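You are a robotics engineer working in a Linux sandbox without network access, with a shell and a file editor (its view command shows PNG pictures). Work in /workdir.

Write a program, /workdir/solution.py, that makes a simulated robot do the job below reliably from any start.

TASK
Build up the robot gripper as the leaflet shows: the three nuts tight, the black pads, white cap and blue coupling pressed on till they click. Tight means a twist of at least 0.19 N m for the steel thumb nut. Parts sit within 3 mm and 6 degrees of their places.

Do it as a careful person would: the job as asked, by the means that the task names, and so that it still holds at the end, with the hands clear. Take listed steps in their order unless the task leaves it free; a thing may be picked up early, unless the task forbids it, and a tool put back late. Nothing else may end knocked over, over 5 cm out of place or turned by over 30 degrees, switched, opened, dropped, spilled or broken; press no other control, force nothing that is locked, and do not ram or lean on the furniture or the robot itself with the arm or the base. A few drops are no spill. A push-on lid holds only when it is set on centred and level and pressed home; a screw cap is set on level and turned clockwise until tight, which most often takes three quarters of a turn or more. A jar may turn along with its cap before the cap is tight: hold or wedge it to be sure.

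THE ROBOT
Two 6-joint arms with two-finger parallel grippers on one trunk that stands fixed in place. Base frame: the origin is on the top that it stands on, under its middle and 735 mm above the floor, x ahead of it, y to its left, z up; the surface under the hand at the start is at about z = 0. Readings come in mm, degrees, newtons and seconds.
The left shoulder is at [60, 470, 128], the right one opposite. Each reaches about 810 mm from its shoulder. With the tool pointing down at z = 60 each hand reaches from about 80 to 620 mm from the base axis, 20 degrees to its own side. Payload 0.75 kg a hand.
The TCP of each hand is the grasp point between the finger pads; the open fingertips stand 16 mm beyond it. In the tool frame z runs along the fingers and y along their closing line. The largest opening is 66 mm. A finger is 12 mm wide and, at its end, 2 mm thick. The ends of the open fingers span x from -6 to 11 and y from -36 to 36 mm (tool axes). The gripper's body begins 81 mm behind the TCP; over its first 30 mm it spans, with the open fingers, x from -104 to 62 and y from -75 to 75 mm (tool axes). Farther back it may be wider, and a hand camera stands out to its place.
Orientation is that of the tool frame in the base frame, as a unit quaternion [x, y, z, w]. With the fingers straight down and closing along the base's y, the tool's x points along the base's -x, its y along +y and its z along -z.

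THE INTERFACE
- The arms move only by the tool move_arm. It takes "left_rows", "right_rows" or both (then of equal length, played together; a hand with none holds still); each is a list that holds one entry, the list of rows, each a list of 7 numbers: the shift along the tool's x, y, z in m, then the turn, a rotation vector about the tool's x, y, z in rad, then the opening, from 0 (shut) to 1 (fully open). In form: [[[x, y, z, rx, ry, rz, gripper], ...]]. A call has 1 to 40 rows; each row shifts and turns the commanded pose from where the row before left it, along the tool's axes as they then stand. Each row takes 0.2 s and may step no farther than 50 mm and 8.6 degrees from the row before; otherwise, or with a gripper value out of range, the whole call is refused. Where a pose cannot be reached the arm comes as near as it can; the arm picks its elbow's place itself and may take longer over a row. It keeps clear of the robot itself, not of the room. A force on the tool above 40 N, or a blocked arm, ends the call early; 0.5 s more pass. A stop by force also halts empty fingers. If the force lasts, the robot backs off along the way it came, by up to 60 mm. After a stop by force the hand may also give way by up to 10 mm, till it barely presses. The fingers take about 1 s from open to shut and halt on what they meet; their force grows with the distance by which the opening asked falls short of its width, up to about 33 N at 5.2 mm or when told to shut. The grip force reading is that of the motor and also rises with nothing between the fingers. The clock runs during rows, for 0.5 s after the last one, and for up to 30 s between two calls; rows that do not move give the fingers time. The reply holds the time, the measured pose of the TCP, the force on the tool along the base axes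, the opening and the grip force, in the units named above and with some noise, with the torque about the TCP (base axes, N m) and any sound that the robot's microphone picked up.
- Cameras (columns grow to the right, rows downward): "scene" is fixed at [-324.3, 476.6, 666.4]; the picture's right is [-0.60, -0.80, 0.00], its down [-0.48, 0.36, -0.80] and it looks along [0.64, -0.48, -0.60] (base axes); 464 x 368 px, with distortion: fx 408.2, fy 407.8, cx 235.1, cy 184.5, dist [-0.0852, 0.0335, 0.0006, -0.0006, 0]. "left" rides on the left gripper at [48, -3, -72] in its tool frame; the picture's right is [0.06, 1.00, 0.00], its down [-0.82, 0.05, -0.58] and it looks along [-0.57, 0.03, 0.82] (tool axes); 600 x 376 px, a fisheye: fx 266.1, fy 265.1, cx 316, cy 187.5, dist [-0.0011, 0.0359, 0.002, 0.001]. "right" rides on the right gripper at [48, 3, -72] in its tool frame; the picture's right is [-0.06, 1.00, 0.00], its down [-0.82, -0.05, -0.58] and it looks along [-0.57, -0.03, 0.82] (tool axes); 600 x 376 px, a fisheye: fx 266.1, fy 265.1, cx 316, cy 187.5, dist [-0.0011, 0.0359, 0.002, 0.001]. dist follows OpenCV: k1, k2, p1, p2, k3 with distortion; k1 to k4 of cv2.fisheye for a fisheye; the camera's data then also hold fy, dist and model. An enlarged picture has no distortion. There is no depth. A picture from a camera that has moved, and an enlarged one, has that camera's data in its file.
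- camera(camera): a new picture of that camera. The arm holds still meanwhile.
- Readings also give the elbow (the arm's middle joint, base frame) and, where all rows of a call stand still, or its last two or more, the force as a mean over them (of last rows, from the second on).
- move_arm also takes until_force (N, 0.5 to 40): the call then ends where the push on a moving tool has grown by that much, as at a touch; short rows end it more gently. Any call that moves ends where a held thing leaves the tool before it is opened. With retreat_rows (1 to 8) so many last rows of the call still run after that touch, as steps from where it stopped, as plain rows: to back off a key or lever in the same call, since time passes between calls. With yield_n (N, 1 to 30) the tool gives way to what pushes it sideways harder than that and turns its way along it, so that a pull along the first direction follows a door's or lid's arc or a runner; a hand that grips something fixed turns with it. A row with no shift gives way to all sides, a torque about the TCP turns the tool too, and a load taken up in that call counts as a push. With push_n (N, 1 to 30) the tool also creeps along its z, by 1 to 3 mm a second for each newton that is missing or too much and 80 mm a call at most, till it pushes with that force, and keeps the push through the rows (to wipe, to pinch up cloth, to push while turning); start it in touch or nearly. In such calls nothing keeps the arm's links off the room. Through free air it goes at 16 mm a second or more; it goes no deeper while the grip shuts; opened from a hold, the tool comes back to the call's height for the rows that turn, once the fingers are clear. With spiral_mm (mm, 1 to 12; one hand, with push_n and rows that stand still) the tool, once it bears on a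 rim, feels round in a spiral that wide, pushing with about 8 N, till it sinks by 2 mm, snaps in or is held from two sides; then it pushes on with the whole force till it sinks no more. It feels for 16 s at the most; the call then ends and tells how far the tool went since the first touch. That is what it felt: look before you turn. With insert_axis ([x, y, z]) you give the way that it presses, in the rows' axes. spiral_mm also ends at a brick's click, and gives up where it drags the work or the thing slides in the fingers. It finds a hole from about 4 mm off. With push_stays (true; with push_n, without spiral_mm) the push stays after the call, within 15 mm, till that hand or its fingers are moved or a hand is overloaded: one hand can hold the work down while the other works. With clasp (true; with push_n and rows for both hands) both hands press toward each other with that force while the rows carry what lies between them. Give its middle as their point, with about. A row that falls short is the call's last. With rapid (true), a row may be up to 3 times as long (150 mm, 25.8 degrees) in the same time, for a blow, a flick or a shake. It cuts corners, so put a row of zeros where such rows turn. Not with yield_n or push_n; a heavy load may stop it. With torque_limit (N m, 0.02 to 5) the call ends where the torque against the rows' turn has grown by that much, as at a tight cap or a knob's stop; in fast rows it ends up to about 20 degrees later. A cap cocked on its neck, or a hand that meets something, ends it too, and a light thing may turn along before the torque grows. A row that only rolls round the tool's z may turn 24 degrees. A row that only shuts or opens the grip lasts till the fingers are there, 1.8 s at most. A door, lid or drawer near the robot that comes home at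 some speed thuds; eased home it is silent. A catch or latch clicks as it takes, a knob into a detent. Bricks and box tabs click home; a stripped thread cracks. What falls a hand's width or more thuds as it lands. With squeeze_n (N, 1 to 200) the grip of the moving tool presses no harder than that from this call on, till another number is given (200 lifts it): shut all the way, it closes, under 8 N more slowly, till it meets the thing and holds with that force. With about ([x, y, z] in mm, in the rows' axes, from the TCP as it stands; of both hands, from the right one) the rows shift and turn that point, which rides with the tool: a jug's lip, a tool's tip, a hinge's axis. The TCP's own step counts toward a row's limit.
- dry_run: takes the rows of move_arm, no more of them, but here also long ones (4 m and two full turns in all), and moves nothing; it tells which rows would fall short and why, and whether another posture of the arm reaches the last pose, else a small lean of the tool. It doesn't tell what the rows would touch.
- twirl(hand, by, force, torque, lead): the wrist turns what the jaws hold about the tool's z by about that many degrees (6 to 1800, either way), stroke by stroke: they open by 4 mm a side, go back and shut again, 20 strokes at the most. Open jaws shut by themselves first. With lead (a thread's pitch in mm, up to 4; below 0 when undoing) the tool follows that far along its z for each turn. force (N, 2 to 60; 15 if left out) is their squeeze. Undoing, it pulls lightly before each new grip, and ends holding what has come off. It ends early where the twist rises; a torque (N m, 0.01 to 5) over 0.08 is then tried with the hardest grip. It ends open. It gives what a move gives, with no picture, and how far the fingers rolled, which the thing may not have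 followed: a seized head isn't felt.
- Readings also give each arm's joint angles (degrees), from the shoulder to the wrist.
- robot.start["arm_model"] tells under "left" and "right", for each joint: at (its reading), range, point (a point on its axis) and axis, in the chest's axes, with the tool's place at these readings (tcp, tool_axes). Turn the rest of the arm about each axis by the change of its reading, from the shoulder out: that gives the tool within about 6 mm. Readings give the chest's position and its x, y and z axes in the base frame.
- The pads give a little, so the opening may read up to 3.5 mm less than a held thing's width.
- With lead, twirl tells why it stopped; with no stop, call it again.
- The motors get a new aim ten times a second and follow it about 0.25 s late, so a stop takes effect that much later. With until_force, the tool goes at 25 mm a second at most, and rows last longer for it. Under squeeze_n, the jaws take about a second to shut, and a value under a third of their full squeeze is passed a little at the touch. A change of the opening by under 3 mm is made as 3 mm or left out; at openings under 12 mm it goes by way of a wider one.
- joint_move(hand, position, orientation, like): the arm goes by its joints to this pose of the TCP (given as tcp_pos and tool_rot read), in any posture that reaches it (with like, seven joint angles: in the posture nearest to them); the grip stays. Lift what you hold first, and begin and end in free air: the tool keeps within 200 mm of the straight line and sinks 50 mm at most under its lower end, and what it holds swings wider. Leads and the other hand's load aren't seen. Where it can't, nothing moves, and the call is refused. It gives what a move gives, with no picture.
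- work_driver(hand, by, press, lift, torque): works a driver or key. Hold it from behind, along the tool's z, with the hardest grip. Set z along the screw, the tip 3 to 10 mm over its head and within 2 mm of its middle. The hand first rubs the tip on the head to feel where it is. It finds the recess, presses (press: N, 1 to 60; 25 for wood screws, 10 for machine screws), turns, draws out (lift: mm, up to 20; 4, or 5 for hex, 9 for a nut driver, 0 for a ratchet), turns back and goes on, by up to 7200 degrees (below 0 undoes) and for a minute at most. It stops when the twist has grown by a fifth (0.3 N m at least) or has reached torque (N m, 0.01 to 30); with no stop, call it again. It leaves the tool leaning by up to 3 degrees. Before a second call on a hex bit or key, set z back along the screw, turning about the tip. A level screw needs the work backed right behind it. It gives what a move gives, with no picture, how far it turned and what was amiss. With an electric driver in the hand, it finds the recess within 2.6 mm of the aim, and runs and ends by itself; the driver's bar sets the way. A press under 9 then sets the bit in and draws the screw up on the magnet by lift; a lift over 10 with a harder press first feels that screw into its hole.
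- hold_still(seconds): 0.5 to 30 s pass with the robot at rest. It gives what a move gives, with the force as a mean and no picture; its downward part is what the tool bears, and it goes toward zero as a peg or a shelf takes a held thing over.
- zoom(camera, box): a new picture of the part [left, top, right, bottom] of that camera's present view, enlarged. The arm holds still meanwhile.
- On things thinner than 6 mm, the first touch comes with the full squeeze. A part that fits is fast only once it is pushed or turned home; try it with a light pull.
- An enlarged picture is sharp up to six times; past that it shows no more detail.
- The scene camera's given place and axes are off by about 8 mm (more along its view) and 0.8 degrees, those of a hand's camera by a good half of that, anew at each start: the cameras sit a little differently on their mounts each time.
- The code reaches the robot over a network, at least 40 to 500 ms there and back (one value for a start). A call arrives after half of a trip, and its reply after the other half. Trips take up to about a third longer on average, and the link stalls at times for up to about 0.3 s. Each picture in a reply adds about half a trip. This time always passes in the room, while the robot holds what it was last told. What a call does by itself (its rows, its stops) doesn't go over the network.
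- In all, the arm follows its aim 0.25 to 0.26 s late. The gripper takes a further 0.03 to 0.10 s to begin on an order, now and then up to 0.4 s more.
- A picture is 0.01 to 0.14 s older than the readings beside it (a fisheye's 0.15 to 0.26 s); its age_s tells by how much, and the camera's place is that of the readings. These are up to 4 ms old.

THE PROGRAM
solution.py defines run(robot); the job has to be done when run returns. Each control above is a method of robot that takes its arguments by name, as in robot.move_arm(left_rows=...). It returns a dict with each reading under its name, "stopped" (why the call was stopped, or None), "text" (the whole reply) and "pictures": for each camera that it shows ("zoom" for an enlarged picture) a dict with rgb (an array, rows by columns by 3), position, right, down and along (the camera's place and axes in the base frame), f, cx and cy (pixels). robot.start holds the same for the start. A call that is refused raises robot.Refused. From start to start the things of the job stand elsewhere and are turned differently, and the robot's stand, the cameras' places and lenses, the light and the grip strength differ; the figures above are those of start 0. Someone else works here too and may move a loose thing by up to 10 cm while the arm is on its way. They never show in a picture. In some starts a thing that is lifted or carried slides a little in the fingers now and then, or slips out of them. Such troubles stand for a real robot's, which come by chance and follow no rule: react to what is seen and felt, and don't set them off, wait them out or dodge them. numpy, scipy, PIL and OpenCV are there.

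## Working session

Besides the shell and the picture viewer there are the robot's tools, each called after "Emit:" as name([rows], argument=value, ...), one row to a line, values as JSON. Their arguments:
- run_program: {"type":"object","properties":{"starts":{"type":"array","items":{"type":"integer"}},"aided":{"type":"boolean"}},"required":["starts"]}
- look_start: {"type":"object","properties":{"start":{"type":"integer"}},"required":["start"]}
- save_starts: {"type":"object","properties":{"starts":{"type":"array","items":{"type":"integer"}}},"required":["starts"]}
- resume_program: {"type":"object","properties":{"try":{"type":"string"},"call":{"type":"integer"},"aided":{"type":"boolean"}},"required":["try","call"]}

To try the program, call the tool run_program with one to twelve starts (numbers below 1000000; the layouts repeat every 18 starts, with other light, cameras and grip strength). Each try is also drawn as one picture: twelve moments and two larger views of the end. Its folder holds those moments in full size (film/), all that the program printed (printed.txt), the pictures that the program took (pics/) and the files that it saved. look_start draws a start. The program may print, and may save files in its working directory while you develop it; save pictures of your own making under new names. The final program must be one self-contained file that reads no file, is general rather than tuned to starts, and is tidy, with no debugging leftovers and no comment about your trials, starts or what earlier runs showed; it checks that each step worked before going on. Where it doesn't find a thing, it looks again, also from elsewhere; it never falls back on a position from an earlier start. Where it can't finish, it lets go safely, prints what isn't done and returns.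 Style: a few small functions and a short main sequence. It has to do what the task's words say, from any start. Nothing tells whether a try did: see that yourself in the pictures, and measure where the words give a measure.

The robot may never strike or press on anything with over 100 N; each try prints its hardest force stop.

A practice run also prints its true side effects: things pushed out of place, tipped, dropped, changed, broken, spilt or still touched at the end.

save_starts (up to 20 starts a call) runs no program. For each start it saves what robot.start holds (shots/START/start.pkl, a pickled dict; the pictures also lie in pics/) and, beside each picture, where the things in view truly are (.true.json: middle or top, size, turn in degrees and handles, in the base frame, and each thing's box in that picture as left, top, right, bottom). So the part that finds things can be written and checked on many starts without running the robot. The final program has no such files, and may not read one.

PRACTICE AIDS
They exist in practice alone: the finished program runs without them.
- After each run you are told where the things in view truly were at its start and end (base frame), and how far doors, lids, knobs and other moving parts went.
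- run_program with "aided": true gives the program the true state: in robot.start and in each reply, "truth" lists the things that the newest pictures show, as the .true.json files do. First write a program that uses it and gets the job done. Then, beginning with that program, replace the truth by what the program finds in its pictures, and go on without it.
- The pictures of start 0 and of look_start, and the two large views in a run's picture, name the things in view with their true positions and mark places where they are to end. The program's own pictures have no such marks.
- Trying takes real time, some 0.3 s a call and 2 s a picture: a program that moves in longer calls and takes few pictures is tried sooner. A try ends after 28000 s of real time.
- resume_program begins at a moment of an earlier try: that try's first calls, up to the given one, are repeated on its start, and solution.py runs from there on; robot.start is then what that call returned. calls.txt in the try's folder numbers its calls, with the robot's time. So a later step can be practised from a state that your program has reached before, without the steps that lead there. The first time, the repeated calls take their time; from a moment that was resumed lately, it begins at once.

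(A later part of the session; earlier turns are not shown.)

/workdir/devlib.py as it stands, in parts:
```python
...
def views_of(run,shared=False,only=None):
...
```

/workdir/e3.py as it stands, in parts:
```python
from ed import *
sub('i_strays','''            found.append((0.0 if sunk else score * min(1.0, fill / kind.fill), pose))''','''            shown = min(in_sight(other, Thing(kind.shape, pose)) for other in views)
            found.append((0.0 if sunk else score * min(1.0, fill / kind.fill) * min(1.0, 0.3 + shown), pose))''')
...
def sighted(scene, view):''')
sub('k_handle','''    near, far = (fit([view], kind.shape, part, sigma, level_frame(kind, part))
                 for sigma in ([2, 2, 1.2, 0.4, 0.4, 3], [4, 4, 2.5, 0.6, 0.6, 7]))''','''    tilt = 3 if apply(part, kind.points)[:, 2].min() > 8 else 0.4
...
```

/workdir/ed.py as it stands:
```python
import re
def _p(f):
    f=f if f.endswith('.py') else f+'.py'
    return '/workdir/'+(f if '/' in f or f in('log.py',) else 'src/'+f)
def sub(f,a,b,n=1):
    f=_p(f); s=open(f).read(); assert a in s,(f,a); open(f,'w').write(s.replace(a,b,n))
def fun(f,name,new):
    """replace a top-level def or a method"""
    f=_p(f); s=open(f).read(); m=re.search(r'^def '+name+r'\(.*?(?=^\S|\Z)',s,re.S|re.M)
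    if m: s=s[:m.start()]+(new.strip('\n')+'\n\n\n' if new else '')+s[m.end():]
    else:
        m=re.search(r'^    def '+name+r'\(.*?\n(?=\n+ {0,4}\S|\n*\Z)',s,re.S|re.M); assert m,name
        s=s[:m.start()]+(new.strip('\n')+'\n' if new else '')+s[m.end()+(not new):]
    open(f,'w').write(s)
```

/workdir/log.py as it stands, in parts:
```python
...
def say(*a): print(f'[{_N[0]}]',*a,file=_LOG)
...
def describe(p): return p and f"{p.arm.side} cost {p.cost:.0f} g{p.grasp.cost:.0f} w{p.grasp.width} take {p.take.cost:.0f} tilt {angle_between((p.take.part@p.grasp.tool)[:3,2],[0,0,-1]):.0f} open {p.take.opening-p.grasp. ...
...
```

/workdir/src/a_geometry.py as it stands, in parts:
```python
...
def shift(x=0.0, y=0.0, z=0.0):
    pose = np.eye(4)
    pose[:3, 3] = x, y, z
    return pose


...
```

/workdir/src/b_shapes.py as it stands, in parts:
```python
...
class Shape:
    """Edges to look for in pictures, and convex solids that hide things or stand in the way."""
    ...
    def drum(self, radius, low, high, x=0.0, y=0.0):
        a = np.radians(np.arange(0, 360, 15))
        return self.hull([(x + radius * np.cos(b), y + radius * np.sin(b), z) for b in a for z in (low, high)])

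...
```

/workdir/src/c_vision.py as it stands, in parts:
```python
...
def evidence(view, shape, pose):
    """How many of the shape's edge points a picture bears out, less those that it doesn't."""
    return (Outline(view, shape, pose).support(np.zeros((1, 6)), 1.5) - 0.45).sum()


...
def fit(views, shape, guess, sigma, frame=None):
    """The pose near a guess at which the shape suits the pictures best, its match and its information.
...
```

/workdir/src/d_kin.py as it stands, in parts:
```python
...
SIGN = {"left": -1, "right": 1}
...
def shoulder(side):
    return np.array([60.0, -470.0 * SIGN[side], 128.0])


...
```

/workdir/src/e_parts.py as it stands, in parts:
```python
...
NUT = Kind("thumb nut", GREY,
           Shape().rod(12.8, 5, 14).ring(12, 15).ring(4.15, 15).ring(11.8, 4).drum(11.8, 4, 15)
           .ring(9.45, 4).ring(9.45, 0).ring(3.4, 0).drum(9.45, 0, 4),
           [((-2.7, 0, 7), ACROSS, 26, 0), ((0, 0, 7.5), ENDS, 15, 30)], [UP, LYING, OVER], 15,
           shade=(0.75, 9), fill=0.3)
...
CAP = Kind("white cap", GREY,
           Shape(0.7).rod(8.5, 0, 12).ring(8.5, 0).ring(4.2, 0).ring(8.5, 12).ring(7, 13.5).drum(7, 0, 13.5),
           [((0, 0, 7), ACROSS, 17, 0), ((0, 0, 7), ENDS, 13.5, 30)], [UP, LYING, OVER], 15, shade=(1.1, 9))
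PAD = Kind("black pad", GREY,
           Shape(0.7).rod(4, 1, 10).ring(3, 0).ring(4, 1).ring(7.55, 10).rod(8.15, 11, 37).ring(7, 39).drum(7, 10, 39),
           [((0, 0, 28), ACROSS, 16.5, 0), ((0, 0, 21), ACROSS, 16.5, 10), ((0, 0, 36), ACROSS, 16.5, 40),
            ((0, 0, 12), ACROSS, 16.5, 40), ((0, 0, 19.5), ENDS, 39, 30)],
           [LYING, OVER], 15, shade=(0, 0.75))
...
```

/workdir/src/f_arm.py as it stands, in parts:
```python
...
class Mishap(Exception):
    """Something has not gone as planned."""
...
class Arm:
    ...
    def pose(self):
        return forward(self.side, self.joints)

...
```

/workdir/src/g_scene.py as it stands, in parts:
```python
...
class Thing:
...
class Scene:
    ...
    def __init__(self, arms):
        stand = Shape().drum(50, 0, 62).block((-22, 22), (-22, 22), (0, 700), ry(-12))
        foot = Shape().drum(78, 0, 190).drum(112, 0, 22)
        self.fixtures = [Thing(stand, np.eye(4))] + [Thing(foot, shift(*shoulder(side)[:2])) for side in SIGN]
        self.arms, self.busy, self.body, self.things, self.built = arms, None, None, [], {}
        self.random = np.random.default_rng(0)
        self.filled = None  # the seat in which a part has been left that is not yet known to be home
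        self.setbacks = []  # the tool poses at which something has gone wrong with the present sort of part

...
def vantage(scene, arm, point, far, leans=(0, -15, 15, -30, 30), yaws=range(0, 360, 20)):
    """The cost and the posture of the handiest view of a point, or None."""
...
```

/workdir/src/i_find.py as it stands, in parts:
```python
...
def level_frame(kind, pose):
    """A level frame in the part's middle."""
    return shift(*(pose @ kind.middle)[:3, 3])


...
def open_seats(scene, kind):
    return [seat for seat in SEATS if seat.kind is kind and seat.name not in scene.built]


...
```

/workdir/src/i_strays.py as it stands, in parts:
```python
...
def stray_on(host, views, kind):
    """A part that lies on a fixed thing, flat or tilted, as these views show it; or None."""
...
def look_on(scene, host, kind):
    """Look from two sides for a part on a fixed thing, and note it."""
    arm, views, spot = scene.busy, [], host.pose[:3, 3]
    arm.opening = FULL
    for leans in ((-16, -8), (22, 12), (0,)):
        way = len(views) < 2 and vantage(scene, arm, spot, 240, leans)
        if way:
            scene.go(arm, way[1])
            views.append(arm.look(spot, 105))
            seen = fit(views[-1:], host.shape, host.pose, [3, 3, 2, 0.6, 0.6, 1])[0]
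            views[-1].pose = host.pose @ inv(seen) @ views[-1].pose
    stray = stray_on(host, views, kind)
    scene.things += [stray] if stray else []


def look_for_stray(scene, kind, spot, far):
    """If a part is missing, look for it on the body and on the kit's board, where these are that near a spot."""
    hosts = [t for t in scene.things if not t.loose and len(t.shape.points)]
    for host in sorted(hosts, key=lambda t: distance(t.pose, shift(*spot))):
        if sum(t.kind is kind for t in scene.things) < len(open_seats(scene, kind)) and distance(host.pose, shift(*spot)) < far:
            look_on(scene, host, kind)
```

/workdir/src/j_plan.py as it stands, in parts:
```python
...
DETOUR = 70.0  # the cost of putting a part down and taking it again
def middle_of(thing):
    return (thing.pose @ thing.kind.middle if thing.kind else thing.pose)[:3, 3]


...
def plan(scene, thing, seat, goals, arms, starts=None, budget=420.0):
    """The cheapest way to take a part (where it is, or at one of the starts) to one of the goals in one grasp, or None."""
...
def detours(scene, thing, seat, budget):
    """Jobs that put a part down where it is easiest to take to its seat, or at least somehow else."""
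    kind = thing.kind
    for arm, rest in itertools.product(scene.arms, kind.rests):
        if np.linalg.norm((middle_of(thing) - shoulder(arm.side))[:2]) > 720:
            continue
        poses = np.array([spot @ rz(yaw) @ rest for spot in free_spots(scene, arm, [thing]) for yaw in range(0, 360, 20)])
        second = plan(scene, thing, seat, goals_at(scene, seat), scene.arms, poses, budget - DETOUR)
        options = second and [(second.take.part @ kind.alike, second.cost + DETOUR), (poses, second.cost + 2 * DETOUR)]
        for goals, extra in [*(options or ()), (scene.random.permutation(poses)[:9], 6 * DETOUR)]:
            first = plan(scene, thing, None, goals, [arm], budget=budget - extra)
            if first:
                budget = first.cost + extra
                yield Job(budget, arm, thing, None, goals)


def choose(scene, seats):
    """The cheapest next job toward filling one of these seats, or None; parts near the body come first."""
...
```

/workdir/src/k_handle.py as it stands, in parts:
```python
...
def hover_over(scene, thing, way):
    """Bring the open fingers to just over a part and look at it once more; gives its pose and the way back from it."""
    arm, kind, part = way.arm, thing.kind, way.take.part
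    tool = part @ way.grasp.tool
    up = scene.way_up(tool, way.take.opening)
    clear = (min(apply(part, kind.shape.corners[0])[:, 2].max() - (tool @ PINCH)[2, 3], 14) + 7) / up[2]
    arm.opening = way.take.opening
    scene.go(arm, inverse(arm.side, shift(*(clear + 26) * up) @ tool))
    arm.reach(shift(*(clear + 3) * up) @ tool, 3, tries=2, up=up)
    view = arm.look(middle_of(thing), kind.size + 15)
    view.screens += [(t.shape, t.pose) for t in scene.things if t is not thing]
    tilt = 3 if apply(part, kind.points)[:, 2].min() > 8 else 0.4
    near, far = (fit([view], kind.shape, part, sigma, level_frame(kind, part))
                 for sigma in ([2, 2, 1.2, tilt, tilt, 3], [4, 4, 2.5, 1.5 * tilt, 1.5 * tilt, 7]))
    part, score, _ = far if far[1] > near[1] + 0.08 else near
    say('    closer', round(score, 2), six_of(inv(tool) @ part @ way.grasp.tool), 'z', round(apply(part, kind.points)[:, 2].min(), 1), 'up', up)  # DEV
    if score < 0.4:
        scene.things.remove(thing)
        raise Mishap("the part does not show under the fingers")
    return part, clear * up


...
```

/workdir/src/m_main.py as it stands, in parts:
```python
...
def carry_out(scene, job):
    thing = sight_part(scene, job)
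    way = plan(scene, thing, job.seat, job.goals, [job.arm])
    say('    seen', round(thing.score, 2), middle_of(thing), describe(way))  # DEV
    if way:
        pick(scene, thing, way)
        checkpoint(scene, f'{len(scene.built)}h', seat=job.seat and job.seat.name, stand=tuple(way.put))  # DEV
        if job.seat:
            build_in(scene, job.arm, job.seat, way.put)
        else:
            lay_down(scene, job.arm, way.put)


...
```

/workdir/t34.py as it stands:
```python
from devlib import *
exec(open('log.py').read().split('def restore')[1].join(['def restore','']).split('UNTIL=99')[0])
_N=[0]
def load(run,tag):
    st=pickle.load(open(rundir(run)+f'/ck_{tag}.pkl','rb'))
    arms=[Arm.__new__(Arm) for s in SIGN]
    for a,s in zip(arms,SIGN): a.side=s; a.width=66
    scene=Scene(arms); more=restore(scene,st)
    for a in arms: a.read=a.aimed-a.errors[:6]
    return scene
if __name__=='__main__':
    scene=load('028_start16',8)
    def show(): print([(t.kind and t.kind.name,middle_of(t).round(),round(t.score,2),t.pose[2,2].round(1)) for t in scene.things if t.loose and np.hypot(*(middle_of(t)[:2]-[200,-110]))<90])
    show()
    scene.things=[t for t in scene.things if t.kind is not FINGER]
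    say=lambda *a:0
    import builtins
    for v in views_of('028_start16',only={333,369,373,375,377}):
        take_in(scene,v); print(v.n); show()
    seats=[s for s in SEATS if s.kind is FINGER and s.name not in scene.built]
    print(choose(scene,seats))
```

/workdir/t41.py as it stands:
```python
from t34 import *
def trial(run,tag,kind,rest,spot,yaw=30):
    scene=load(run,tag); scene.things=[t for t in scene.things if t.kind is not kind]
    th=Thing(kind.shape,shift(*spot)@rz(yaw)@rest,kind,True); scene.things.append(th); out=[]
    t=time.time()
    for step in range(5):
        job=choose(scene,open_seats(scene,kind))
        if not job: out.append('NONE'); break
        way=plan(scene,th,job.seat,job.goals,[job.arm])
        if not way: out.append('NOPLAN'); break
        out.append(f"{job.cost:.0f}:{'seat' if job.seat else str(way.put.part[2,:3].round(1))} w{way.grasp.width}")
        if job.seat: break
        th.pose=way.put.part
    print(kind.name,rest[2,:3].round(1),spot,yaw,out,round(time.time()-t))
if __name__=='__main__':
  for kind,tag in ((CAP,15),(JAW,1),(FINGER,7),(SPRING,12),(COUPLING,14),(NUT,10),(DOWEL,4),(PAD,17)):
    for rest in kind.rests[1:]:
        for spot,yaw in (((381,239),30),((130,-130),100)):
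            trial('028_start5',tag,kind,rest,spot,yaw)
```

```bash
cd /workdir && python3 - <<'E'
from ed import *
sub('k_handle','''    near, far = (fit([view], kind.shape, part, sigma, level_frame(kind, part))
                 for sigma in ([2, 2, 1.2, tilt, tilt, 3], [4, 4, 2.5, 1.5 * tilt, 1.5 * tilt, 7]))
    part, score, _ = far if far[1] > near[1] + 0.08 else near
''','''    sigma, frame = np.array([2, 2, 1.2, tilt, tilt, 3]), level_frame(kind, part)
    near, far = (fit([view], kind.shape, part, sigma * size, frame) for size in (1, [2, 2, 2, 1.5, 1.5, 2.3]))
    if kind in (NUT, CAP):
        other, score, _ = fit([view], kind.shape, part @ kind.flip, sigma * [1.5, 1.5, 1, 1, 1, 1], frame)
        say('    flipped', round(score, 2), [round(evidence(view, kind.shape, p)) for p in (other, near[0], far[0])])  # DEV
        if score > 0.55 and evidence(view, kind.shape, other) > max(evidence(view, kind.shape, t[0]) for t in (near, far)) + 5:
            thing.pose, thing.score = other, 2.0
            raise Mishap("the part lies the other way round")
    part, score, _ = far if far[1] > near[1] + 0.08 else near
''')
sub('m_main','''    way = plan(scene, thing, job.seat, job.goals, [job.arm])
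''','''    as_expected = np.abs((thing.pose @ thing.kind.alike - job.thing.pose)[:, 2, 2]).min() < 0.7
    way = (job.seat or as_expected) and plan(scene, thing, job.seat, job.goals, [job.arm])
''')
E
cat > t51.py <<'E'
from t41 import *
for kind,tag in ((NUT,10),(CAP,15)):
    for rest in kind.rests[1:]:
        for spot,yaw in (((358,-168),30),((130,-130),100),((300,230),0)):
            trial('028_start5',tag,kind,rest,spot,yaw)
E
python3 t51.py & python3 t46.py; wait
```

```text
[ 117.37 -387.22   15.  ] (600, 600, 3)
0.7237939834594727 [ 116.32 -390.08    8.83] [0.22 0.98 0.  ]
None
16.5 0 88 [-0.32 -0.81 -0.5 ] [ 64.  20. 135.  -4.  85. 161.] -189.1
16.5 13.5 88 [-0.32 -0.81 -0.5 ] [ 64.  20. 134.  -4.  85. 161.] -174.1
16.5 27 88 [-0.32 -0.81 -0.5 ] [ 64.  20. 134.  -4.  86. 161.] -159.1
16.5 0 75 [-0.33 -0.73 -0.6 ] [ 62.  15. 138.  -3.  81. 159.] -37.1
16.5 13.5 75 [-0.33 -0.73 -0.6 ] [ 62.  15. 137.  -3.  81. 159.] -19.2
16.5 27 75 [-0.33 -0.73 -0.6 ] [ 62.  14. 137.  -3.  82. 159.] -1.3
16.5 0 62 [-0.33 -0.65 -0.69] [ 60.   9. 140.  -2.  77. 158.] -35.7
16.5 13.5 62 [-0.33 -0.65 -0.69] [ 60.   9. 140.  -2.  78. 158.] -15.1
16.5 27 62 [-0.33 -0.65 -0.69] [ 60.   9. 140.  -2.  78. 158.] -10.1
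16.5 0 58 [-0.33 -0.55 -0.76] [ 58.   3. 144.  -1.  73. 156.] -32.3
16.5 13.5 57 [-0.33 -0.55 -0.76] [ 58.   3. 143.  -1.  74. 156.] -9.4
16.5 27 57 [-0.33 -0.55 -0.76] [ 58.   3. 143.  -1.  74. 156.] -10.3
16.5 0 56 [-0.33 -0.44 -0.84] [ 54.  -3. 147.   1.  69. 152.] -26.2
16.5 13.5 55 [-0.33 -0.44 -0.84] [ 54.  -3. 147.   1.  70. 152.] -1.1
16.5 27 55 [-0.33 -0.44 -0.84] [ 54.  -4. 147.   1.  70. 152.] -10.6
16.5 13.5 84 [-0.53 -0.15 -0.84] [ 34.  -5. 150.  11.  68. 126.] -40.6
16.5 27 83 [-0.53 -0.15 -0.84] [ 34.  -6. 149.  11.  68. 126.] -15.5
16.5 0 54 [-0.19 -0.83 -0.52] [ 70.  20. 135.  -7.  83.  -3.] -779.2
16.5 13.5 54 [-0.19 -0.83 -0.52] [ 70.  20. 135.  -7.  84.  -3.] -763.7
16.5 27 54 [-0.19 -0.83 -0.52] [ 70.  20. 135.  -6.  84.  -3.] -748.1
16.5 0 44 [-0.17 -0.77 -0.62] [ 69.  14. 138.  -6.  79.  -4.] -437.9
16.5 13.5 44 [-0.17 -0.77 -0.62] [ 69.  14. 138.  -6.  79.  -4.] -419.3
16.5 27 44 [-0.17 -0.77 -0.62] [ 70.  14. 138.  -6.  80.  -4.] -400.7
16.5 0 36 [-0.15 -0.69 -0.71] [ 69.   8. 141.  -6.  75.  -4.] -89.0
16.5 13.5 35 [-0.15 -0.69 -0.71] [ 69.   8. 141.  -6.  75.  -4.] -67.8
16.5 27 35 [-0.15 -0.69 -0.71] [ 69.   8. 141.  -6.  76.  -5.] -46.5
16.5 0 31 [-0.13 -0.6  -0.79] [ 68.   2. 145.  -6.  71.  -5.] -11.1
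16.5 13.5 31 [-0.13 -0.6  -0.79] [ 68.   2. 144.  -6.  71.  -5.] -11.1
16.5 27 30 [-0.13 -0.6  -0.79] [ 68.   2. 144.  -6.  72.  -5.] -11.2
16.5 0 32 [-0.11 -0.49 -0.87] [ 67.  -5. 149.  -6.  66.  -7.] -11.7
16.5 13.5 31 [-0.11 -0.49 -0.87] [ 67.  -6. 148.  -6.  67.  -7.] -10.9
16.5 27 31 [-0.11 -0.49 -0.87] [ 67.  -6. 148.  -5.  67.  -7.] -11.3
16.5 0 81 [-0.53 -0.15 -0.84] [ 36.  -4. 149.  12.  67. -54.] -65.7
16.5 13.5 81 [-0.53 -0.15 -0.84] [ 36.  -4. 149.  12.  67. -54.] -40.6
16.5 27 80 [-0.53 -0.15 -0.84] [ 35.  -5. 149.  12.  68. -54.] -15.5
16.5 10 88 [-0.32 -0.81 -0.5 ] [ 64.  19. 136.  -4.  84. 161.] -189.6
16.5 23.5 88 [-0.32 -0.81 -0.5 ] [ 64.  19. 136.  -4.  85. 161.] -174.6
16.5 37 88 [-0.32 -0.81 -0.5 ] [ 64.  19. 136.  -4.  85. 161.] -159.6
16.5 10 75 [-0.33 -0.73 -0.6 ] [ 62.  14. 139.  -3.  80. 159.] -37.6
16.5 23.5 75 [-0.33 -0.73 -0.6 ] [ 62.  14. 139.  -3.  81. 159.] -19.7
16.5 37 75 [-0.33 -0.73 -0.6 ] [ 62.  14. 138.  -3.  81. 159.] -1.8
16.5 10 65 [-0.33 -0.65 -0.69] [ 60.   8. 142.  -2.  77. 157.] -36.2
16.5 23.5 64 [-0.33 -0.65 -0.69] [ 60.   8. 142.  -2.  77. 157.] -15.6
16.5 37 64 [-0.33 -0.65 -0.69] [ 60.   8. 141.  -2.  77. 157.] -11.2
16.5 10 60 [-0.33 -0.55 -0.76] [ 57.   2. 145.  -1.  73. 155.] -32.8
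16.5 23.5 60 [-0.33 -0.55 -0.76] [ 57.   2. 145.  -1.  73. 155.] -9.9
16.5 37 59 [-0.33 -0.55 -0.76] [ 57.   2. 144.  -1.  74. 155.] -11.4
16.5 10 58 [-0.33 -0.44 -0.84] [ 54.  -4. 148.   0.  69. 152.] -26.7
16.5 23.5 57 [-0.33 -0.44 -0.84] [ 54.  -4. 148.   0.  69. 152.] -1.6
16.5 37 57 [-0.33 -0.44 -0.84] [ 54.  -5. 148.   0.  70. 152.] -14.0
16.5 10 54 [-0.19 -0.83 -0.52] [ 70.  20. 137.  -7.  82.  -3.] -779.7
16.5 23.5 54 [-0.19 -0.83 -0.52] [ 70.  20. 136.  -7.  83.  -3.] -764.2
16.5 37 54 [-0.19 -0.83 -0.52] [ 70.  19. 136.  -7.  83.  -3.] -748.6
16.5 10 44 [-0.17 -0.77 -0.62] [ 69.  14. 140.  -7.  78.  -4.] -438.3
16.5 23.5 44 [-0.17 -0.77 -0.62] [ 69.  14. 139.  -7.  79.  -4.] -419.8
16.5 37 44 [-0.17 -0.77 -0.62] [ 69.  13. 139.  -7.  79.  -4.] -401.2
16.5 10 38 [-0.15 -0.69 -0.71] [ 69.   7. 143.  -6.  74.  -5.] -89.5
16.5 23.5 38 [-0.15 -0.69 -0.71] [ 69.   7. 143.  -6.  75.  -5.] -68.2
16.5 37 37 [-0.15 -0.69 -0.71] [ 69.   7. 142.  -6.  75.  -5.] -47.0
16.5 10 34 [-0.13 -0.6  -0.79] [ 68.   1. 146.  -6.  70.  -5.] -11.2
16.5 23.5 34 [-0.13 -0.6  -0.79] [ 68.   1. 146.  -6.  71.  -6.] -11.1
16.5 37 33 [-0.13 -0.6  -0.79] [ 68.   1. 146.  -6.  71.  -6.] -11.7
16.5 10 54 [-0.33 -0.44 -0.84] [ 54.  -3. 148.   1.  68. -28.] -26.7
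16.5 23.5 54 [-0.33 -0.44 -0.84] [ 54.  -3. 147.   1.  69. -28.] -1.6
16.5 37 34 [-0.11 -0.49 -0.87] [ 67.  -7. 150.  -6.  67.  -7.] -11.3
16.5 40 88 [-0.32 -0.81 -0.5 ] [ 64.  21. 133.  -4.  86. 161.] -188.6
16.5 53.5 88 [-0.32 -0.81 -0.5 ] [ 64.  21. 133.  -4.  86. 161.] -173.6
16.5 67 88 [-0.32 -0.81 -0.5 ] [ 64.  21. 132.  -4.  87. 161.] -158.5
16.5 40 76 [-0.33 -0.73 -0.6 ] [ 63.  15. 136.  -3.  82. 160.] -36.6
16.5 53.5 76 [-0.33 -0.73 -0.6 ] [ 63.  15. 136.  -3.  82. 159.] -18.6
16.5 67 76 [-0.33 -0.73 -0.6 ] [ 63.  15. 135.  -3.  83. 159.] -0.7
16.5 40 62 [-0.33 -0.65 -0.69] [ 61.  10. 139.  -2.  78. 158.] -35.1
16.5 53.5 62 [-0.33 -0.65 -0.69] [ 61.  10. 139.  -2.  78. 158.] -14.6
16.5 67 62 [-0.33 -0.65 -0.69] [ 61.  10. 138.  -2.  79. 158.] -6.7
16.5 40 55 [-0.33 -0.55 -0.76] [ 58.   4. 142.  -1.  74. 156.] -31.8
16.5 53.5 54 [-0.33 -0.55 -0.76] [ 58.   4. 142.  -1.  74. 156.] -8.9
16.5 67 54 [-0.33 -0.55 -0.76] [ 58.   4. 142.  -1.  75. 156.] -7.0
16.5 40 53 [-0.33 -0.44 -0.84] [ 55.  -2. 146.   1.  69. 153.] -25.7
16.5 53.5 52 [-0.33 -0.44 -0.84] [ 55.  -2. 145.   1.  70. 153.] -0.5
16.5 67 52 [-0.33 -0.44 -0.84] [ 55.  -2. 145.   1.  70. 153.] -7.4
16.5 40 82 [-0.53 -0.15 -0.84] [ 36.  -4. 149.  12.  67. 126.] -65.1
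16.5 53.5 81 [-0.53 -0.15 -0.84] [ 36.  -4. 148.  12.  68. 127.] -40.0
16.5 67 81 [-0.53 -0.15 -0.84] [ 36.  -5. 148.  12.  68. 127.] -14.9
16.5 40 54 [-0.19 -0.83 -0.52] [ 70.  21. 133.  -6.  84.  -3.] -778.6
16.5 53.5 54 [-0.19 -0.83 -0.52] [ 70.  21. 133.  -6.  85.  -3.] -763.1
16.5 67 54 [-0.19 -0.83 -0.52] [ 70.  21. 133.  -6.  85.  -3.] -747.6
16.5 40 44 [-0.17 -0.77 -0.62] [ 70.  15. 137.  -6.  80.  -4.] -437.3
16.5 53.5 44 [-0.17 -0.77 -0.62] [ 70.  15. 136.  -6.  80.  -4.] -418.7
16.5 67 44 [-0.17 -0.77 -0.62] [ 70.  15. 136.  -6.  81.  -4.] -400.2
16.5 40 33 [-0.15 -0.69 -0.71] [ 69.   9. 140.  -6.  76.  -4.] -88.5
16.5 53.5 33 [-0.15 -0.69 -0.71] [ 69.   9. 140.  -6.  76.  -4.] -67.2
16.5 67 33 [-0.15 -0.69 -0.71] [ 69.   9. 139.  -6.  76.  -4.] -45.9
16.5 40 28 [-0.13 -0.6  -0.79] [ 69.   3. 143.  -6.  71.  -5.] -9.0
16.5 53.5 28 [-0.13 -0.6  -0.79] [ 69.   3. 143.  -6.  72.  -5.] -8.1
16.5 67 27 [-0.13 -0.6  -0.79] [ 69.   3. 143.  -6.  72.  -5.] -7.2
16.5 40 29 [-0.11 -0.49 -0.87] [ 68.  -4. 147.  -5.  66.  -7.] -8.7
16.5 53.5 28 [-0.11 -0.49 -0.87] [ 68.  -4. 147.  -5.  67.  -7.] -8.3
16.5 67 28 [-0.11 -0.49 -0.87] [ 68.  -4. 147.  -5.  67.  -7.] -7.5
16.5 40 79 [-0.53 -0.15 -0.84] [ 37.  -3. 148.  13.  67. -53.] -65.1
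16.5 53.5 79 [-0.53 -0.15 -0.84] [ 37.  -3. 148.  13.  67. -53.] -40.0
16.5 67 78 [-0.53 -0.15 -0.84] [ 37.  -4. 148.  12.  68. -53.] -14.9
16.5 40 87 [-0.32 -0.81 -0.5 ] [ 63.  19. 138.  -5.  83. 160.] -190.2
16.5 53.5 87 [-0.32 -0.81 -0.5 ] [ 63.  19. 138.  -5.  84. 160.] -175.2
16.5 67 87 [-0.32 -0.81 -0.5 ] [ 63.  19. 137.  -5.  84. 160.] -160.2
16.5 40 75 [-0.33 -0.73 -0.6 ] [ 61.  13. 141.  -4.  80. 159.] -38.2
16.5 53.5 75 [-0.33 -0.73 -0.6 ] [ 61.  13. 141.  -4.  80. 159.] -20.3
16.5 67 74 [-0.33 -0.73 -0.6 ] [ 61.  13. 140.  -4.  80. 159.] -2.4
16.5 40 68 [-0.33 -0.65 -0.69] [ 59.   7. 144.  -3.  76. 157.] -36.8
16.5 53.5 68 [-0.33 -0.65 -0.69] [ 59.   7. 143.  -3.  76. 157.] -16.2
16.5 67 67 [-0.33 -0.65 -0.69] [ 59.   7. 143.  -3.  77. 157.] -11.8
16.5 40 64 [-0.33 -0.55 -0.76] [ 56.   1. 147.  -2.  72. 155.] -33.5
16.5 53.5 63 [-0.33 -0.55 -0.76] [ 56.   1. 146.  -2.  73. 155.] -10.6
16.5 67 63 [-0.33 -0.55 -0.76] [ 56.   1. 146.  -2.  73. 155.] -11.7
16.5 40 87 [-0.53 -0.39 -0.75] [ 42.   2. 146.   4.  73. 134.] -82.6
16.5 53.5 87 [-0.53 -0.39 -0.75] [ 42.   2. 146.   4.  73. 134.] -60.0
16.5 67 60 [-0.33 -0.44 -0.84] [ 53.  -6. 150.  -0.  69. 151.] -19.4
16.5 40 54 [-0.19 -0.83 -0.52] [ 69.  19. 138.  -7.  81.  -3.] -780.3
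16.5 53.5 54 [-0.19 -0.83 -0.52] [ 69.  19. 138.  -7.  82.  -3.] -764.8
16.5 67 54 [-0.19 -0.83 -0.52] [ 69.  19. 138.  -7.  82.  -3.] -749.2
16.5 40 47 [-0.17 -0.77 -0.62] [ 69.  13. 142.  -7.  77.  -4.] -439.0
16.5 53.5 46 [-0.17 -0.77 -0.62] [ 69.  13. 141.  -7.  78.  -4.] -420.4
16.5 67 46 [-0.17 -0.77 -0.62] [ 69.  12. 141.  -7.  78.  -4.] -401.9
16.5 40 42 [-0.15 -0.69 -0.71] [ 68.   6. 145.  -7.  74.  -5.] -90.2
16.5 53.5 42 [-0.15 -0.69 -0.71] [ 68.   6. 144.  -7.  74.  -5.] -68.9
16.5 67 41 [-0.15 -0.69 -0.71] [ 68.   6. 144.  -7.  74.  -5.] -47.6
16.5 40 38 [-0.13 -0.6  -0.79] [ 68.  -0. 148.  -6.  70.  -6.] -11.4
16.5 53.5 37 [-0.13 -0.6  -0.79] [ 68.  -0. 148.  -6.  70.  -6.] -11.5
16.5 67 37 [-0.13 -0.6  -0.79] [ 68.  -1. 147.  -6.  71.  -6.] -11.8
16.5 40 57 [-0.33 -0.44 -0.84] [ 54.  -4. 149.   0.  68. -28.] -27.4
16.5 53.5 57 [-0.33 -0.44 -0.84] [ 54.  -4. 149.   0.  68. -28.] -2.2
16.5 67 56 [-0.33 -0.44 -0.84] [ 54.  -4. 149.   0.  69. -28.] -11.5
39 30 67 [-0.85  0.19 -0.5 ] [  9.  17. 144.  19.  77.   7.] -839.4
39 43.5 67 [-0.85  0.19 -0.5 ] [  9.  17. 144.  19.  78.   7.] -824.4
39 57 66 [-0.85  0.19 -0.5 ] [  9.  17. 144.  19.  78.   7.] -809.4
39 30 62 [-0.78  0.18 -0.6 ] [ 11.  11. 147.  19.  74.   9.] -499.9
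39 43.5 61 [-0.78  0.18 -0.6 ] [ 11.  11. 147.  19.  74.   9.] -481.8
39 57 61 [-0.78  0.18 -0.6 ] [ 10.  10. 147.  19.  74.   9.] -463.8
39 30 68 [-0.85  0.19 -0.48] [  9.  18. 144.  19.  78.   7.] -886.9
39 43.5 56 [-0.7   0.16 -0.69] [ 12.   4. 150.  19.  71.  11.] -131.2
39 57 55 [-0.7   0.16 -0.69] [ 12.   4. 149.  19.  71.  11.] -110.3
39 30 62 [-0.79  0.18 -0.59] [ 10.  12. 147.  19.  74.   8.] -549.0
39 43.5 62 [-0.79  0.18 -0.59] [ 10.  12. 146.  19.  75.   9.] -531.4
39 57 61 [-0.79  0.18 -0.59] [ 10.  11. 146.  19.  75.   9.] -513.8
39 30 68 [-0.85  0.19 -0.48] [  9.  18. 144.  19.  78.   7.] -886.9
39 43.5 56 [-0.7   0.16 -0.69] [ 12.   4. 150.  19.  71.  11.] -131.2
39 57 55 [-0.7   0.16 -0.69] [ 12.   4. 149.  19.  71.  11.] -110.3
39 30 62 [-0.78  0.18 -0.6 ] [ 11.  11. 147.  19.  74.   9.] -499.9
39 43.5 61 [-0.78  0.18 -0.6 ] [ 11.  11. 147.  19.  74.   9.] -481.8
39 57 61 [-0.78  0.18 -0.6 ] [ 10.  10. 147.  19.  74.   9.] -463.8
39 30 67 [-0.85  0.19 -0.5 ] [  9.  17. 144.  19.  77.   7.] -839.4
39 43.5 67 [-0.85  0.19 -0.5 ] [  9.  17. 144.  19.  78.   7.] -824.4
39 57 66 [-0.85  0.19 -0.5 ] [  9.  17. 144.  19.  78.   7.] -809.4
39 30 61 [-0.77  0.17 -0.62] [ 11.  10. 147.  19.  73.   9.] -450.6
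39 43.5 60 [-0.77  0.17 -0.62] [ 11.  10. 147.  19.  74.   9.] -432.1
39 57 60 [-0.77  0.17 -0.62] [ 11.   9. 147.  19.  74.   9.] -413.6
39 30 67 [-0.85  0.19 -0.5 ] [  9.  17. 144.  19.  77.   7.] -839.4
39 43.5 67 [-0.85  0.19 -0.5 ] [  9.  17. 144.  19.  78.   7.] -824.4
39 57 66 [-0.85  0.19 -0.5 ] [  9.  17. 144.  19.  78.   7.] -809.4
39 30 67 [-0.85  0.19 -0.5 ] [  9.  17. 144.  19.  77.   7.] -839.4
39 43.5 67 [-0.85  0.19 -0.5 ] [  9.  17. 144.  19.  78.   7.] -824.4
39 57 66 [-0.85  0.19 -0.5 ] [  9.  17. 144.  19.  78.   7.] -809.4
39 30 67 [-0.85  0.19 -0.5 ] [  9.  17. 144.  19.  77.   7.] -839.4
39 43.5 67 [-0.85  0.19 -0.5 ] [  9.  17. 144.  19.  78.   7.] -824.4
39 57 66 [-0.85  0.19 -0.5 ] [  9.  17. 144.  19.  78.   7.] -809.4
39 30 67 [-0.85  0.19 -0.5 ] [  9.  17. 144.  19.  77.   7.] -839.4
39 43.5 67 [-0.85  0.19 -0.5 ] [  9.  17. 144.  19.  78.   7.] -824.4
39 57 66 [-0.85  0.19 -0.5 ] [  9.  17. 144.  19.  78.   7.] -809.4
39 30 67 [-0.85  0.19 -0.5 ] [  9.  17. 144.  19.  77.   7.] -839.4
39 43.5 67 [-0.85  0.19 -0.5 ] [  9.  17. 144.  19.  78.   7.] -824.4
39 57 66 [-0.85  0.19 -0.5 ] [  9.  17. 144.  19.  78.   7.] -809.4
39 30 62 [-0.78  0.18 -0.6 ] [ 11.  11. 147.  19.  74.   9.] -499.9
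39 43.5 61 [-0.78  0.18 -0.6 ] [ 11.  11. 147.  19.  74.   9.] -481.8
39 57 61 [-0.78  0.18 -0.6 ] [ 10.  10. 147.  19.  74.   9.] -463.8
39 30 67 [-0.85  0.19 -0.5 ] [  9.  17. 144.  19.  77.   7.] -839.4
39 43.5 67 [-0.85  0.19 -0.5 ] [  9.  17. 144.  19.  78.   7.] -824.4
39 57 66 [-0.85  0.19 -0.5 ] [  9.  17. 144.  19.  78.   7.] -809.4
39 30 61 [-0.77  0.17 -0.62] [ 11.  10. 147.  19.  73.   9.] -450.6
39 43.5 60 [-0.77  0.17 -0.62] [ 11.  10. 147.  19.  74.   9.] -432.1
39 57 60 [-0.77  0.17 -0.62] [ 11.   9. 147.  19.  74.   9.] -413.6
39 30 67 [-0.85  0.19 -0.5 ] [  9.  17. 144.  19.  77.   7.] -839.4
39 43.5 67 [-0.85  0.19 -0.5 ] [  9.  17. 144.  19.  78.   7.] -824.4
39 57 66 [-0.85  0.19 -0.5 ] [  9.  17. 144.  19.  78.   7.] -809.4
39 30 67 [-0.85  0.19 -0.5 ] [  9.  17. 144.  19.  77.   7.] -839.4
39 43.5 67 [-0.85  0.19 -0.5 ] [  9.  17. 144.  19.  78.   7.] -824.4
39 57 66 [-0.85  0.19 -0.5 ] [  9.  17. 144.  19.  78.   7.] -809.4
39 30 67 [-0.85  0.19 -0.5 ] [  9.  17. 144.  19.  77.   7.] -839.4
39 43.5 67 [-0.85  0.19 -0.5 ] [  9.  17. 144.  19.  78.   7.] -824.4
39 57 66 [-0.85  0.19 -0.5 ] [  9.  17. 144.  19.  78.   7.] -809.4
39 30 61 [-0.77  0.17 -0.62] [ 11.  10. 147.  19.  73.   9.] -450.6
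39 43.5 60 [-0.77  0.17 -0.62] [ 11.  10. 147.  19.  74.   9.] -432.1
39 57 60 [-0.77  0.17 -0.62] [ 11.   9. 147.  19.  74.   9.] -413.6
39 30 66 [-0.84  0.19 -0.51] [ 10.  16. 145.  19.  77.   7.] -791.6
39 43.5 66 [-0.84  0.19 -0.51] [  9.  16. 144.  19.  77.   7.] -776.2
39 57 65 [-0.84  0.19 -0.51] [  9.  16. 144.  19.  77.   7.] -760.7
39 30 60 [-0.76  0.17 -0.63] [ 11.   9. 148.  19.  73.   9.] -401.1
39 43.5 60 [-0.76  0.17 -0.63] [ 11.   9. 148.  19.  73.   9.] -382.2
39 57 59 [-0.76  0.17 -0.63] [ 11.   9. 147.  19.  74.  10.] -363.4
39 30 66 [-0.84  0.19 -0.51] [ 10.  16. 145.  19.  77.   7.] -791.6
39 43.5 66 [-0.84  0.19 -0.51] [  9.  16. 144.  19.  77.   7.] -776.2
39 57 65 [-0.84  0.19 -0.51] [  9.  16. 144.  19.  77.   7.] -760.7
39 30 61 [-0.77  0.17 -0.62] [ 11.  10. 147.  19.  73.   9.] -450.6
39 43.5 60 [-0.77  0.17 -0.62] [ 11.  10. 147.  19.  74.   9.] -432.1
39 57 60 [-0.77  0.17 -0.62] [ 11.   9. 147.  19.  74.   9.] -413.6
39 30 67 [-0.85  0.19 -0.5 ] [  9.  17. 144.  19.  77.   7.] -839.4
39 43.5 67 [-0.85  0.19 -0.5 ] [  9.  17. 144.  19.  78.   7.] -824.4
39 57 66 [-0.85  0.19 -0.5 ] [  9.  17. 144.  19.  78.   7.] -809.4
39 30 62 [-0.78  0.18 -0.6 ] [ 11.  11. 147.  19.  74.   9.] -499.9
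39 43.5 61 [-0.78  0.18 -0.6 ] [ 11.  11. 147.  19.  74.   9.] -481.8
39 57 61 [-0.78  0.18 -0.6 ] [ 10.  10. 147.  19.  74.   9.] -463.8
39 30 67 [-0.85  0.19 -0.5 ] [  9.  17. 144.  19.  77.   7.] -839.4
39 43.5 67 [-0.85  0.19 -0.5 ] [  9.  17. 144.  19.  78.   7.] -824.4
39 57 66 [-0.85  0.19 -0.5 ] [  9.  17. 144.  19.  78.   7.] -809.4
39 30 67 [-0.85  0.19 -0.5 ] [  9.  17. 144.  19.  77.   7.] -839.4
39 43.5 67 [-0.85  0.19 -0.5 ] [  9.  17. 144.  19.  78.   7.] -824.4
39 57 66 [-0.85  0.19 -0.5 ] [  9.  17. 144.  19.  78.   7.] -809.4
39 30 67 [-0.85  0.19 -0.5 ] [  9.  17. 144.  19.  77.   7.] -839.4
39 43.5 67 [-0.85  0.19 -0.5 ] [  9.  17. 144.  19.  78.   7.] -824.4
39 57 66 [-0.85  0.19 -0.5 ] [  9.  17. 144.  19.  78.   7.] -809.4
39 30 67 [-0.85  0.19 -0.5 ] [  9.  17. 144.  19.  77.   7.] -839.4
39 43.5 67 [-0.85  0.19 -0.5 ] [  9.  17. 144.  19.  78.   7.] -824.4
39 57 66 [-0.85  0.19 -0.5 ] [  9.  17. 144.  19.  78.   7.] -809.4
39 30 67 [-0.85  0.19 -0.5 ] [  9.  17. 144.  19.  77.   7.] -839.4
39 43.5 67 [-0.85  0.19 -0.5 ] [  9.  17. 144.  19.  78.   7.] -824.4
39 57 66 [-0.85  0.19 -0.5 ] [  9.  17. 144.  19.  78.   7.] -809.4
39 30 61 [-0.77  0.17 -0.62] [ 11.  10. 147.  19.  73.   9.] -450.6
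39 43.5 60 [-0.77  0.17 -0.62] [ 11.  10. 147.  19.  74.   9.] -432.1
39 57 60 [-0.77  0.17 -0.62] [ 11.   9. 147.  19.  74.   9.] -413.6
39 30 67 [-0.85  0.19 -0.5 ] [  9.  17. 144.  19.  77.   7.] -839.4
39 43.5 67 [-0.85  0.19 -0.5 ] [  9.  17. 144.  19.  78.   7.] -824.4
39 57 66 [-0.85  0.19 -0.5 ] [  9.  17. 144.  19.  78.   7.] -809.4
39 30 62 [-0.78  0.18 -0.6 ] [ 11.  11. 147.  19.  74.   9.] -499.9
39 43.5 61 [-0.78  0.18 -0.6 ] [ 11.  11. 147.  19.  74.   9.] -481.8
39 57 61 [-0.78  0.18 -0.6 ] [ 10.  10. 147.  19.  74.   9.] -463.8
39 30 67 [-0.85  0.19 -0.5 ] [  9.  17. 144.  19.  77.   7.] -839.4
39 43.5 67 [-0.85  0.19 -0.5 ] [  9.  17. 144.  19.  78.   7.] -824.4
39 57 66 [-0.85  0.19 -0.5 ] [  9.  17. 144.  19.  78.   7.] -809.4
39 30 67 [-0.85  0.19 -0.5 ] [  9.  17. 144.  19.  77.   7.] -839.4
39 43.5 67 [-0.85  0.19 -0.5 ] [  9.  17. 144.  19.  78.   7.] -824.4
39 57 66 [-0.85  0.19 -0.5 ] [  9.  17. 144.  19.  78.   7.] -809.4
thumb nut [-1.  0.  0.] (358, -168) 30 ['285:[0. 0. 1.] w26', '0:seat w26'] 2
thumb nut [-1.  0.  0.] (130, -130) 100 ['192:[0. 0. 1.] w26', '0:seat w26'] 4
thumb nut [-1.  0.  0.] (300, 230) 0 ['155:[0. 0. 1.] w26', '0:seat w26'] 2
thumb nut [ 0.  0. -1.] (358, -168) 30 ['421:[ 0.  0. -1.] w26', '420:[ 0.  0. -1.] w26', '421:[ 0.  0. -1.] w26', '420:[ 0.  0. -1.] w26', '421:[ 0.  0. -1.] w26'] 8
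thumb nut [ 0.  0. -1.] (130, -130) 100 ['420:[ 0.  0. -1.] w26', '420:[ 0.  0. -1.] w26', '421:[ 0.  0. -1.] w26', '420:[ 0.  0. -1.] w26', '421:[ 0.  0. -1.] w26'] 6
thumb nut [ 0.  0. -1.] (300, 230) 0 ['421:[ 0.  0. -1.] w26', '420:[ 0.  0. -1.] w26', '420:[ 0.  0. -1.] w26', '420:[ 0.  0. -1.] w26', '420:[ 0.  0. -1.] w26'] 3
white cap [-1.  0.  0.] (358, -168) 30 ['177:seat w17'] 3
white cap [-1.  0.  0.] (130, -130) 100 ['82:seat w17'] 1
white cap [-1.  0.  0.] (300, 230) 0 ['81:seat w17'] 1
white cap [ 0.  0. -1.] (358, -168) 30 ['421:[ 0.  0. -1.] w17', '305:[-1.  0.  0.] w17', '89:seat w17'] 10
white cap [ 0.  0. -1.] (130, -130) 100 ['307:[-1.  0.  0.] w17', '89:seat w17'] 3
white cap [ 0.  0. -1.] (300, 230) 0 ['306:[-1.  0.  0.] w17', '87:seat w17'] 3
```

View /workdir/v/a.png

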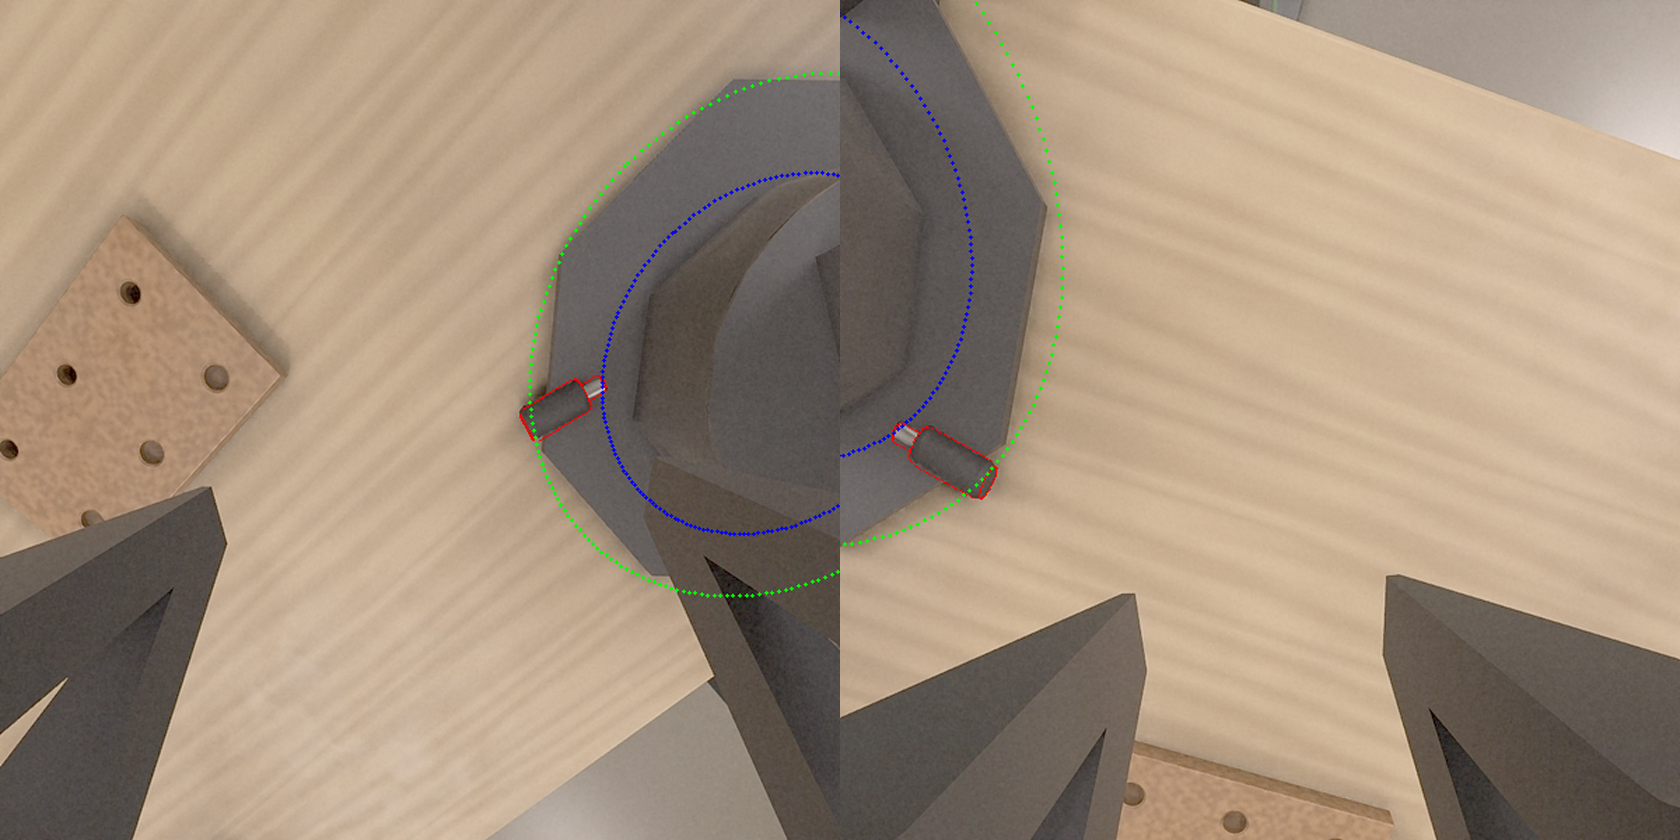

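```bash
cd /workdir && python3 - <<'E'
from ed import *
sub('j_plan','''        for goals, extra in [*(options or ()), (scene.random.permutation(poses)[:9], 6 * DETOUR)]:
''','''        anyhow = scene.random.permutation(poses)[:24], DETOUR * (4 if abs(rest[2, 2] - thing.pose[2, 2]) > 0.5 else 8)
        for goals, extra in [*(options or ()), anyhow]:
''')
sub('g_scene','''        foot = Shape().drum(78, 0, 190).drum(112, 0, 22)
        self.fixtures = [Thing(stand, np.eye(4))] + [Thing(foot, shift(*shoulder(side)[:2])) for side in SIGN]
''','''        feet = [Thing(Shape().drum(76, 0, 190), shift(*shoulder(side)[:2])) for side in SIGN]
        # The thin plates under the feet; their frames lie on the side toward the work.
        self.plates = [Thing(Shape().drum(112, 0, 1, -65, -65 * s), foot.pose @ shift(65, 65 * s))
                       for foot, s in zip(feet, SIGN.values())]
        self.fixtures = [Thing(stand, np.eye(4))] + feet + self.plates
''')
sub('i_strays','''    arm, views, spot = scene.busy, [], host.pose[:3, 3]
''','''    views, spot = [], host.pose[:3, 3]
    arm = min(scene.arms, key=lambda arm: np.linalg.norm(shoulder(arm.side) - spot) - 200 * (arm is scene.busy))
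''')
sub('i_strays','''    """If a part is missing, look for it on the body and on the kit's board, where these are that near a spot."""
    hosts = [t for t in scene.things if not t.loose and len(t.shape.points)]
''','''    """If a part is missing, look for it on the body, the kit's board and the arms' plates, where these are that near a spot."""
    hosts = [t for t in scene.things if not t.loose and len(t.shape.points)] + scene.plates
''')
E
cat > t52.py <<'E'
from t34 import *
scene=load('031_start39',18)
vs=views_of('031_start39',only={888,988})
t=time.time(); th=stray_on(scene.plates[1],vs,PAD); print(th and middle_of(th),time.time()-t)
scene.things.append(th)
j=choose(scene,open_seats(scene,PAD)); print(j and (j.cost,j.seat,describe(plan(scene,th,j.seat,j.goals,[j.arm]))) if 0 else j and (j.cost,j.seat and j.seat.name))
for leans in ((-16,-8),(22,12),(0,)):
    w=vantage(scene,scene.arms[1],scene.plates[1].pose[:3,3],240,leans); print(w and w[1].round())
E
python3 t51.py & python3 t52.py; wait; grep -n "fixtures" src/*.py | cut -c1-150
```

```text
    stray black pad [(np.float64(0.74), array([ 116., -390.,    7.]), array([-1.  ,  0.05,  0.03])), (np.float64(0.74), array([ 116., -390.,    6.]), array([-1.  ,  0.02,  0.05])), (np.float64(0.73), array([ 116., -390.,    7.]), array([-1.  ,  0.01,  0.02]))]
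[ 115.91 -390.44    6.61] 16.027843952178955
(np.float64(130.9195098273069), 'black pad 3')
None
[ 79. -24. 133.  -9.  96. -20.]
[ 52. -36. 136.  -2.  94.  -8.]
thumb nut [-1.  0.  0.] (358, -168) 30 ['285:[0. 0. 1.] w26', '0:seat w26'] 3
thumb nut [-1.  0.  0.] (130, -130) 100 ['192:[0. 0. 1.] w26', '0:seat w26'] 3
thumb nut [-1.  0.  0.] (300, 230) 0 ['155:[0. 0. 1.] w26', '0:seat w26'] 2
thumb nut [ 0.  0. -1.] (358, -168) 30 ['377:[-1.  0.  0.] w26', '226:[0. 0. 1.] w26', '3:seat w26'] 5
thumb nut [ 0.  0. -1.] (130, -130) 100 ['356:[-1.  0.  0.] w26', '226:[0. 0. 1.] w26', '3:seat w26'] 4
thumb nut [ 0.  0. -1.] (300, 230) 0 ['351:[-1.  0.  0.] w26', '161:[0. 0. 1.] w26', '0:seat w26'] 2
white cap [-1.  0.  0.] (358, -168) 30 ['177:seat w17'] 3
white cap [-1.  0.  0.] (130, -130) 100 ['82:seat w17'] 0
white cap [-1.  0.  0.] (300, 230) 0 ['81:seat w17'] 1
white cap [ 0.  0. -1.] (358, -168) 30 ['561:[ 0.  0. -1.] w17', '305:[-1.  0.  0.] w17', '89:seat w17'] 5
white cap [ 0.  0. -1.] (130, -130) 100 ['307:[-1.  0.  0.] w17', '89:seat w17'] 4
white cap [ 0.  0. -1.] (300, 230) 0 ['306:[-1.  0.  0.] w17', '87:seat w17'] 3
src/g_scene.py:17:        self.fixtures = [Thing(stand, np.eye(4))] + feet + self.plates
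src/g_scene.py:26:        for thing in self.fixtures + self.things:
src/h_calib.py:63:    for thing in scene.fixtures:
src/i_find.py:176:    view.screens = view.screens[:1] + [(t.shape, t.pose) for t in scene.fixtures + scene.things if not t.loose]
```

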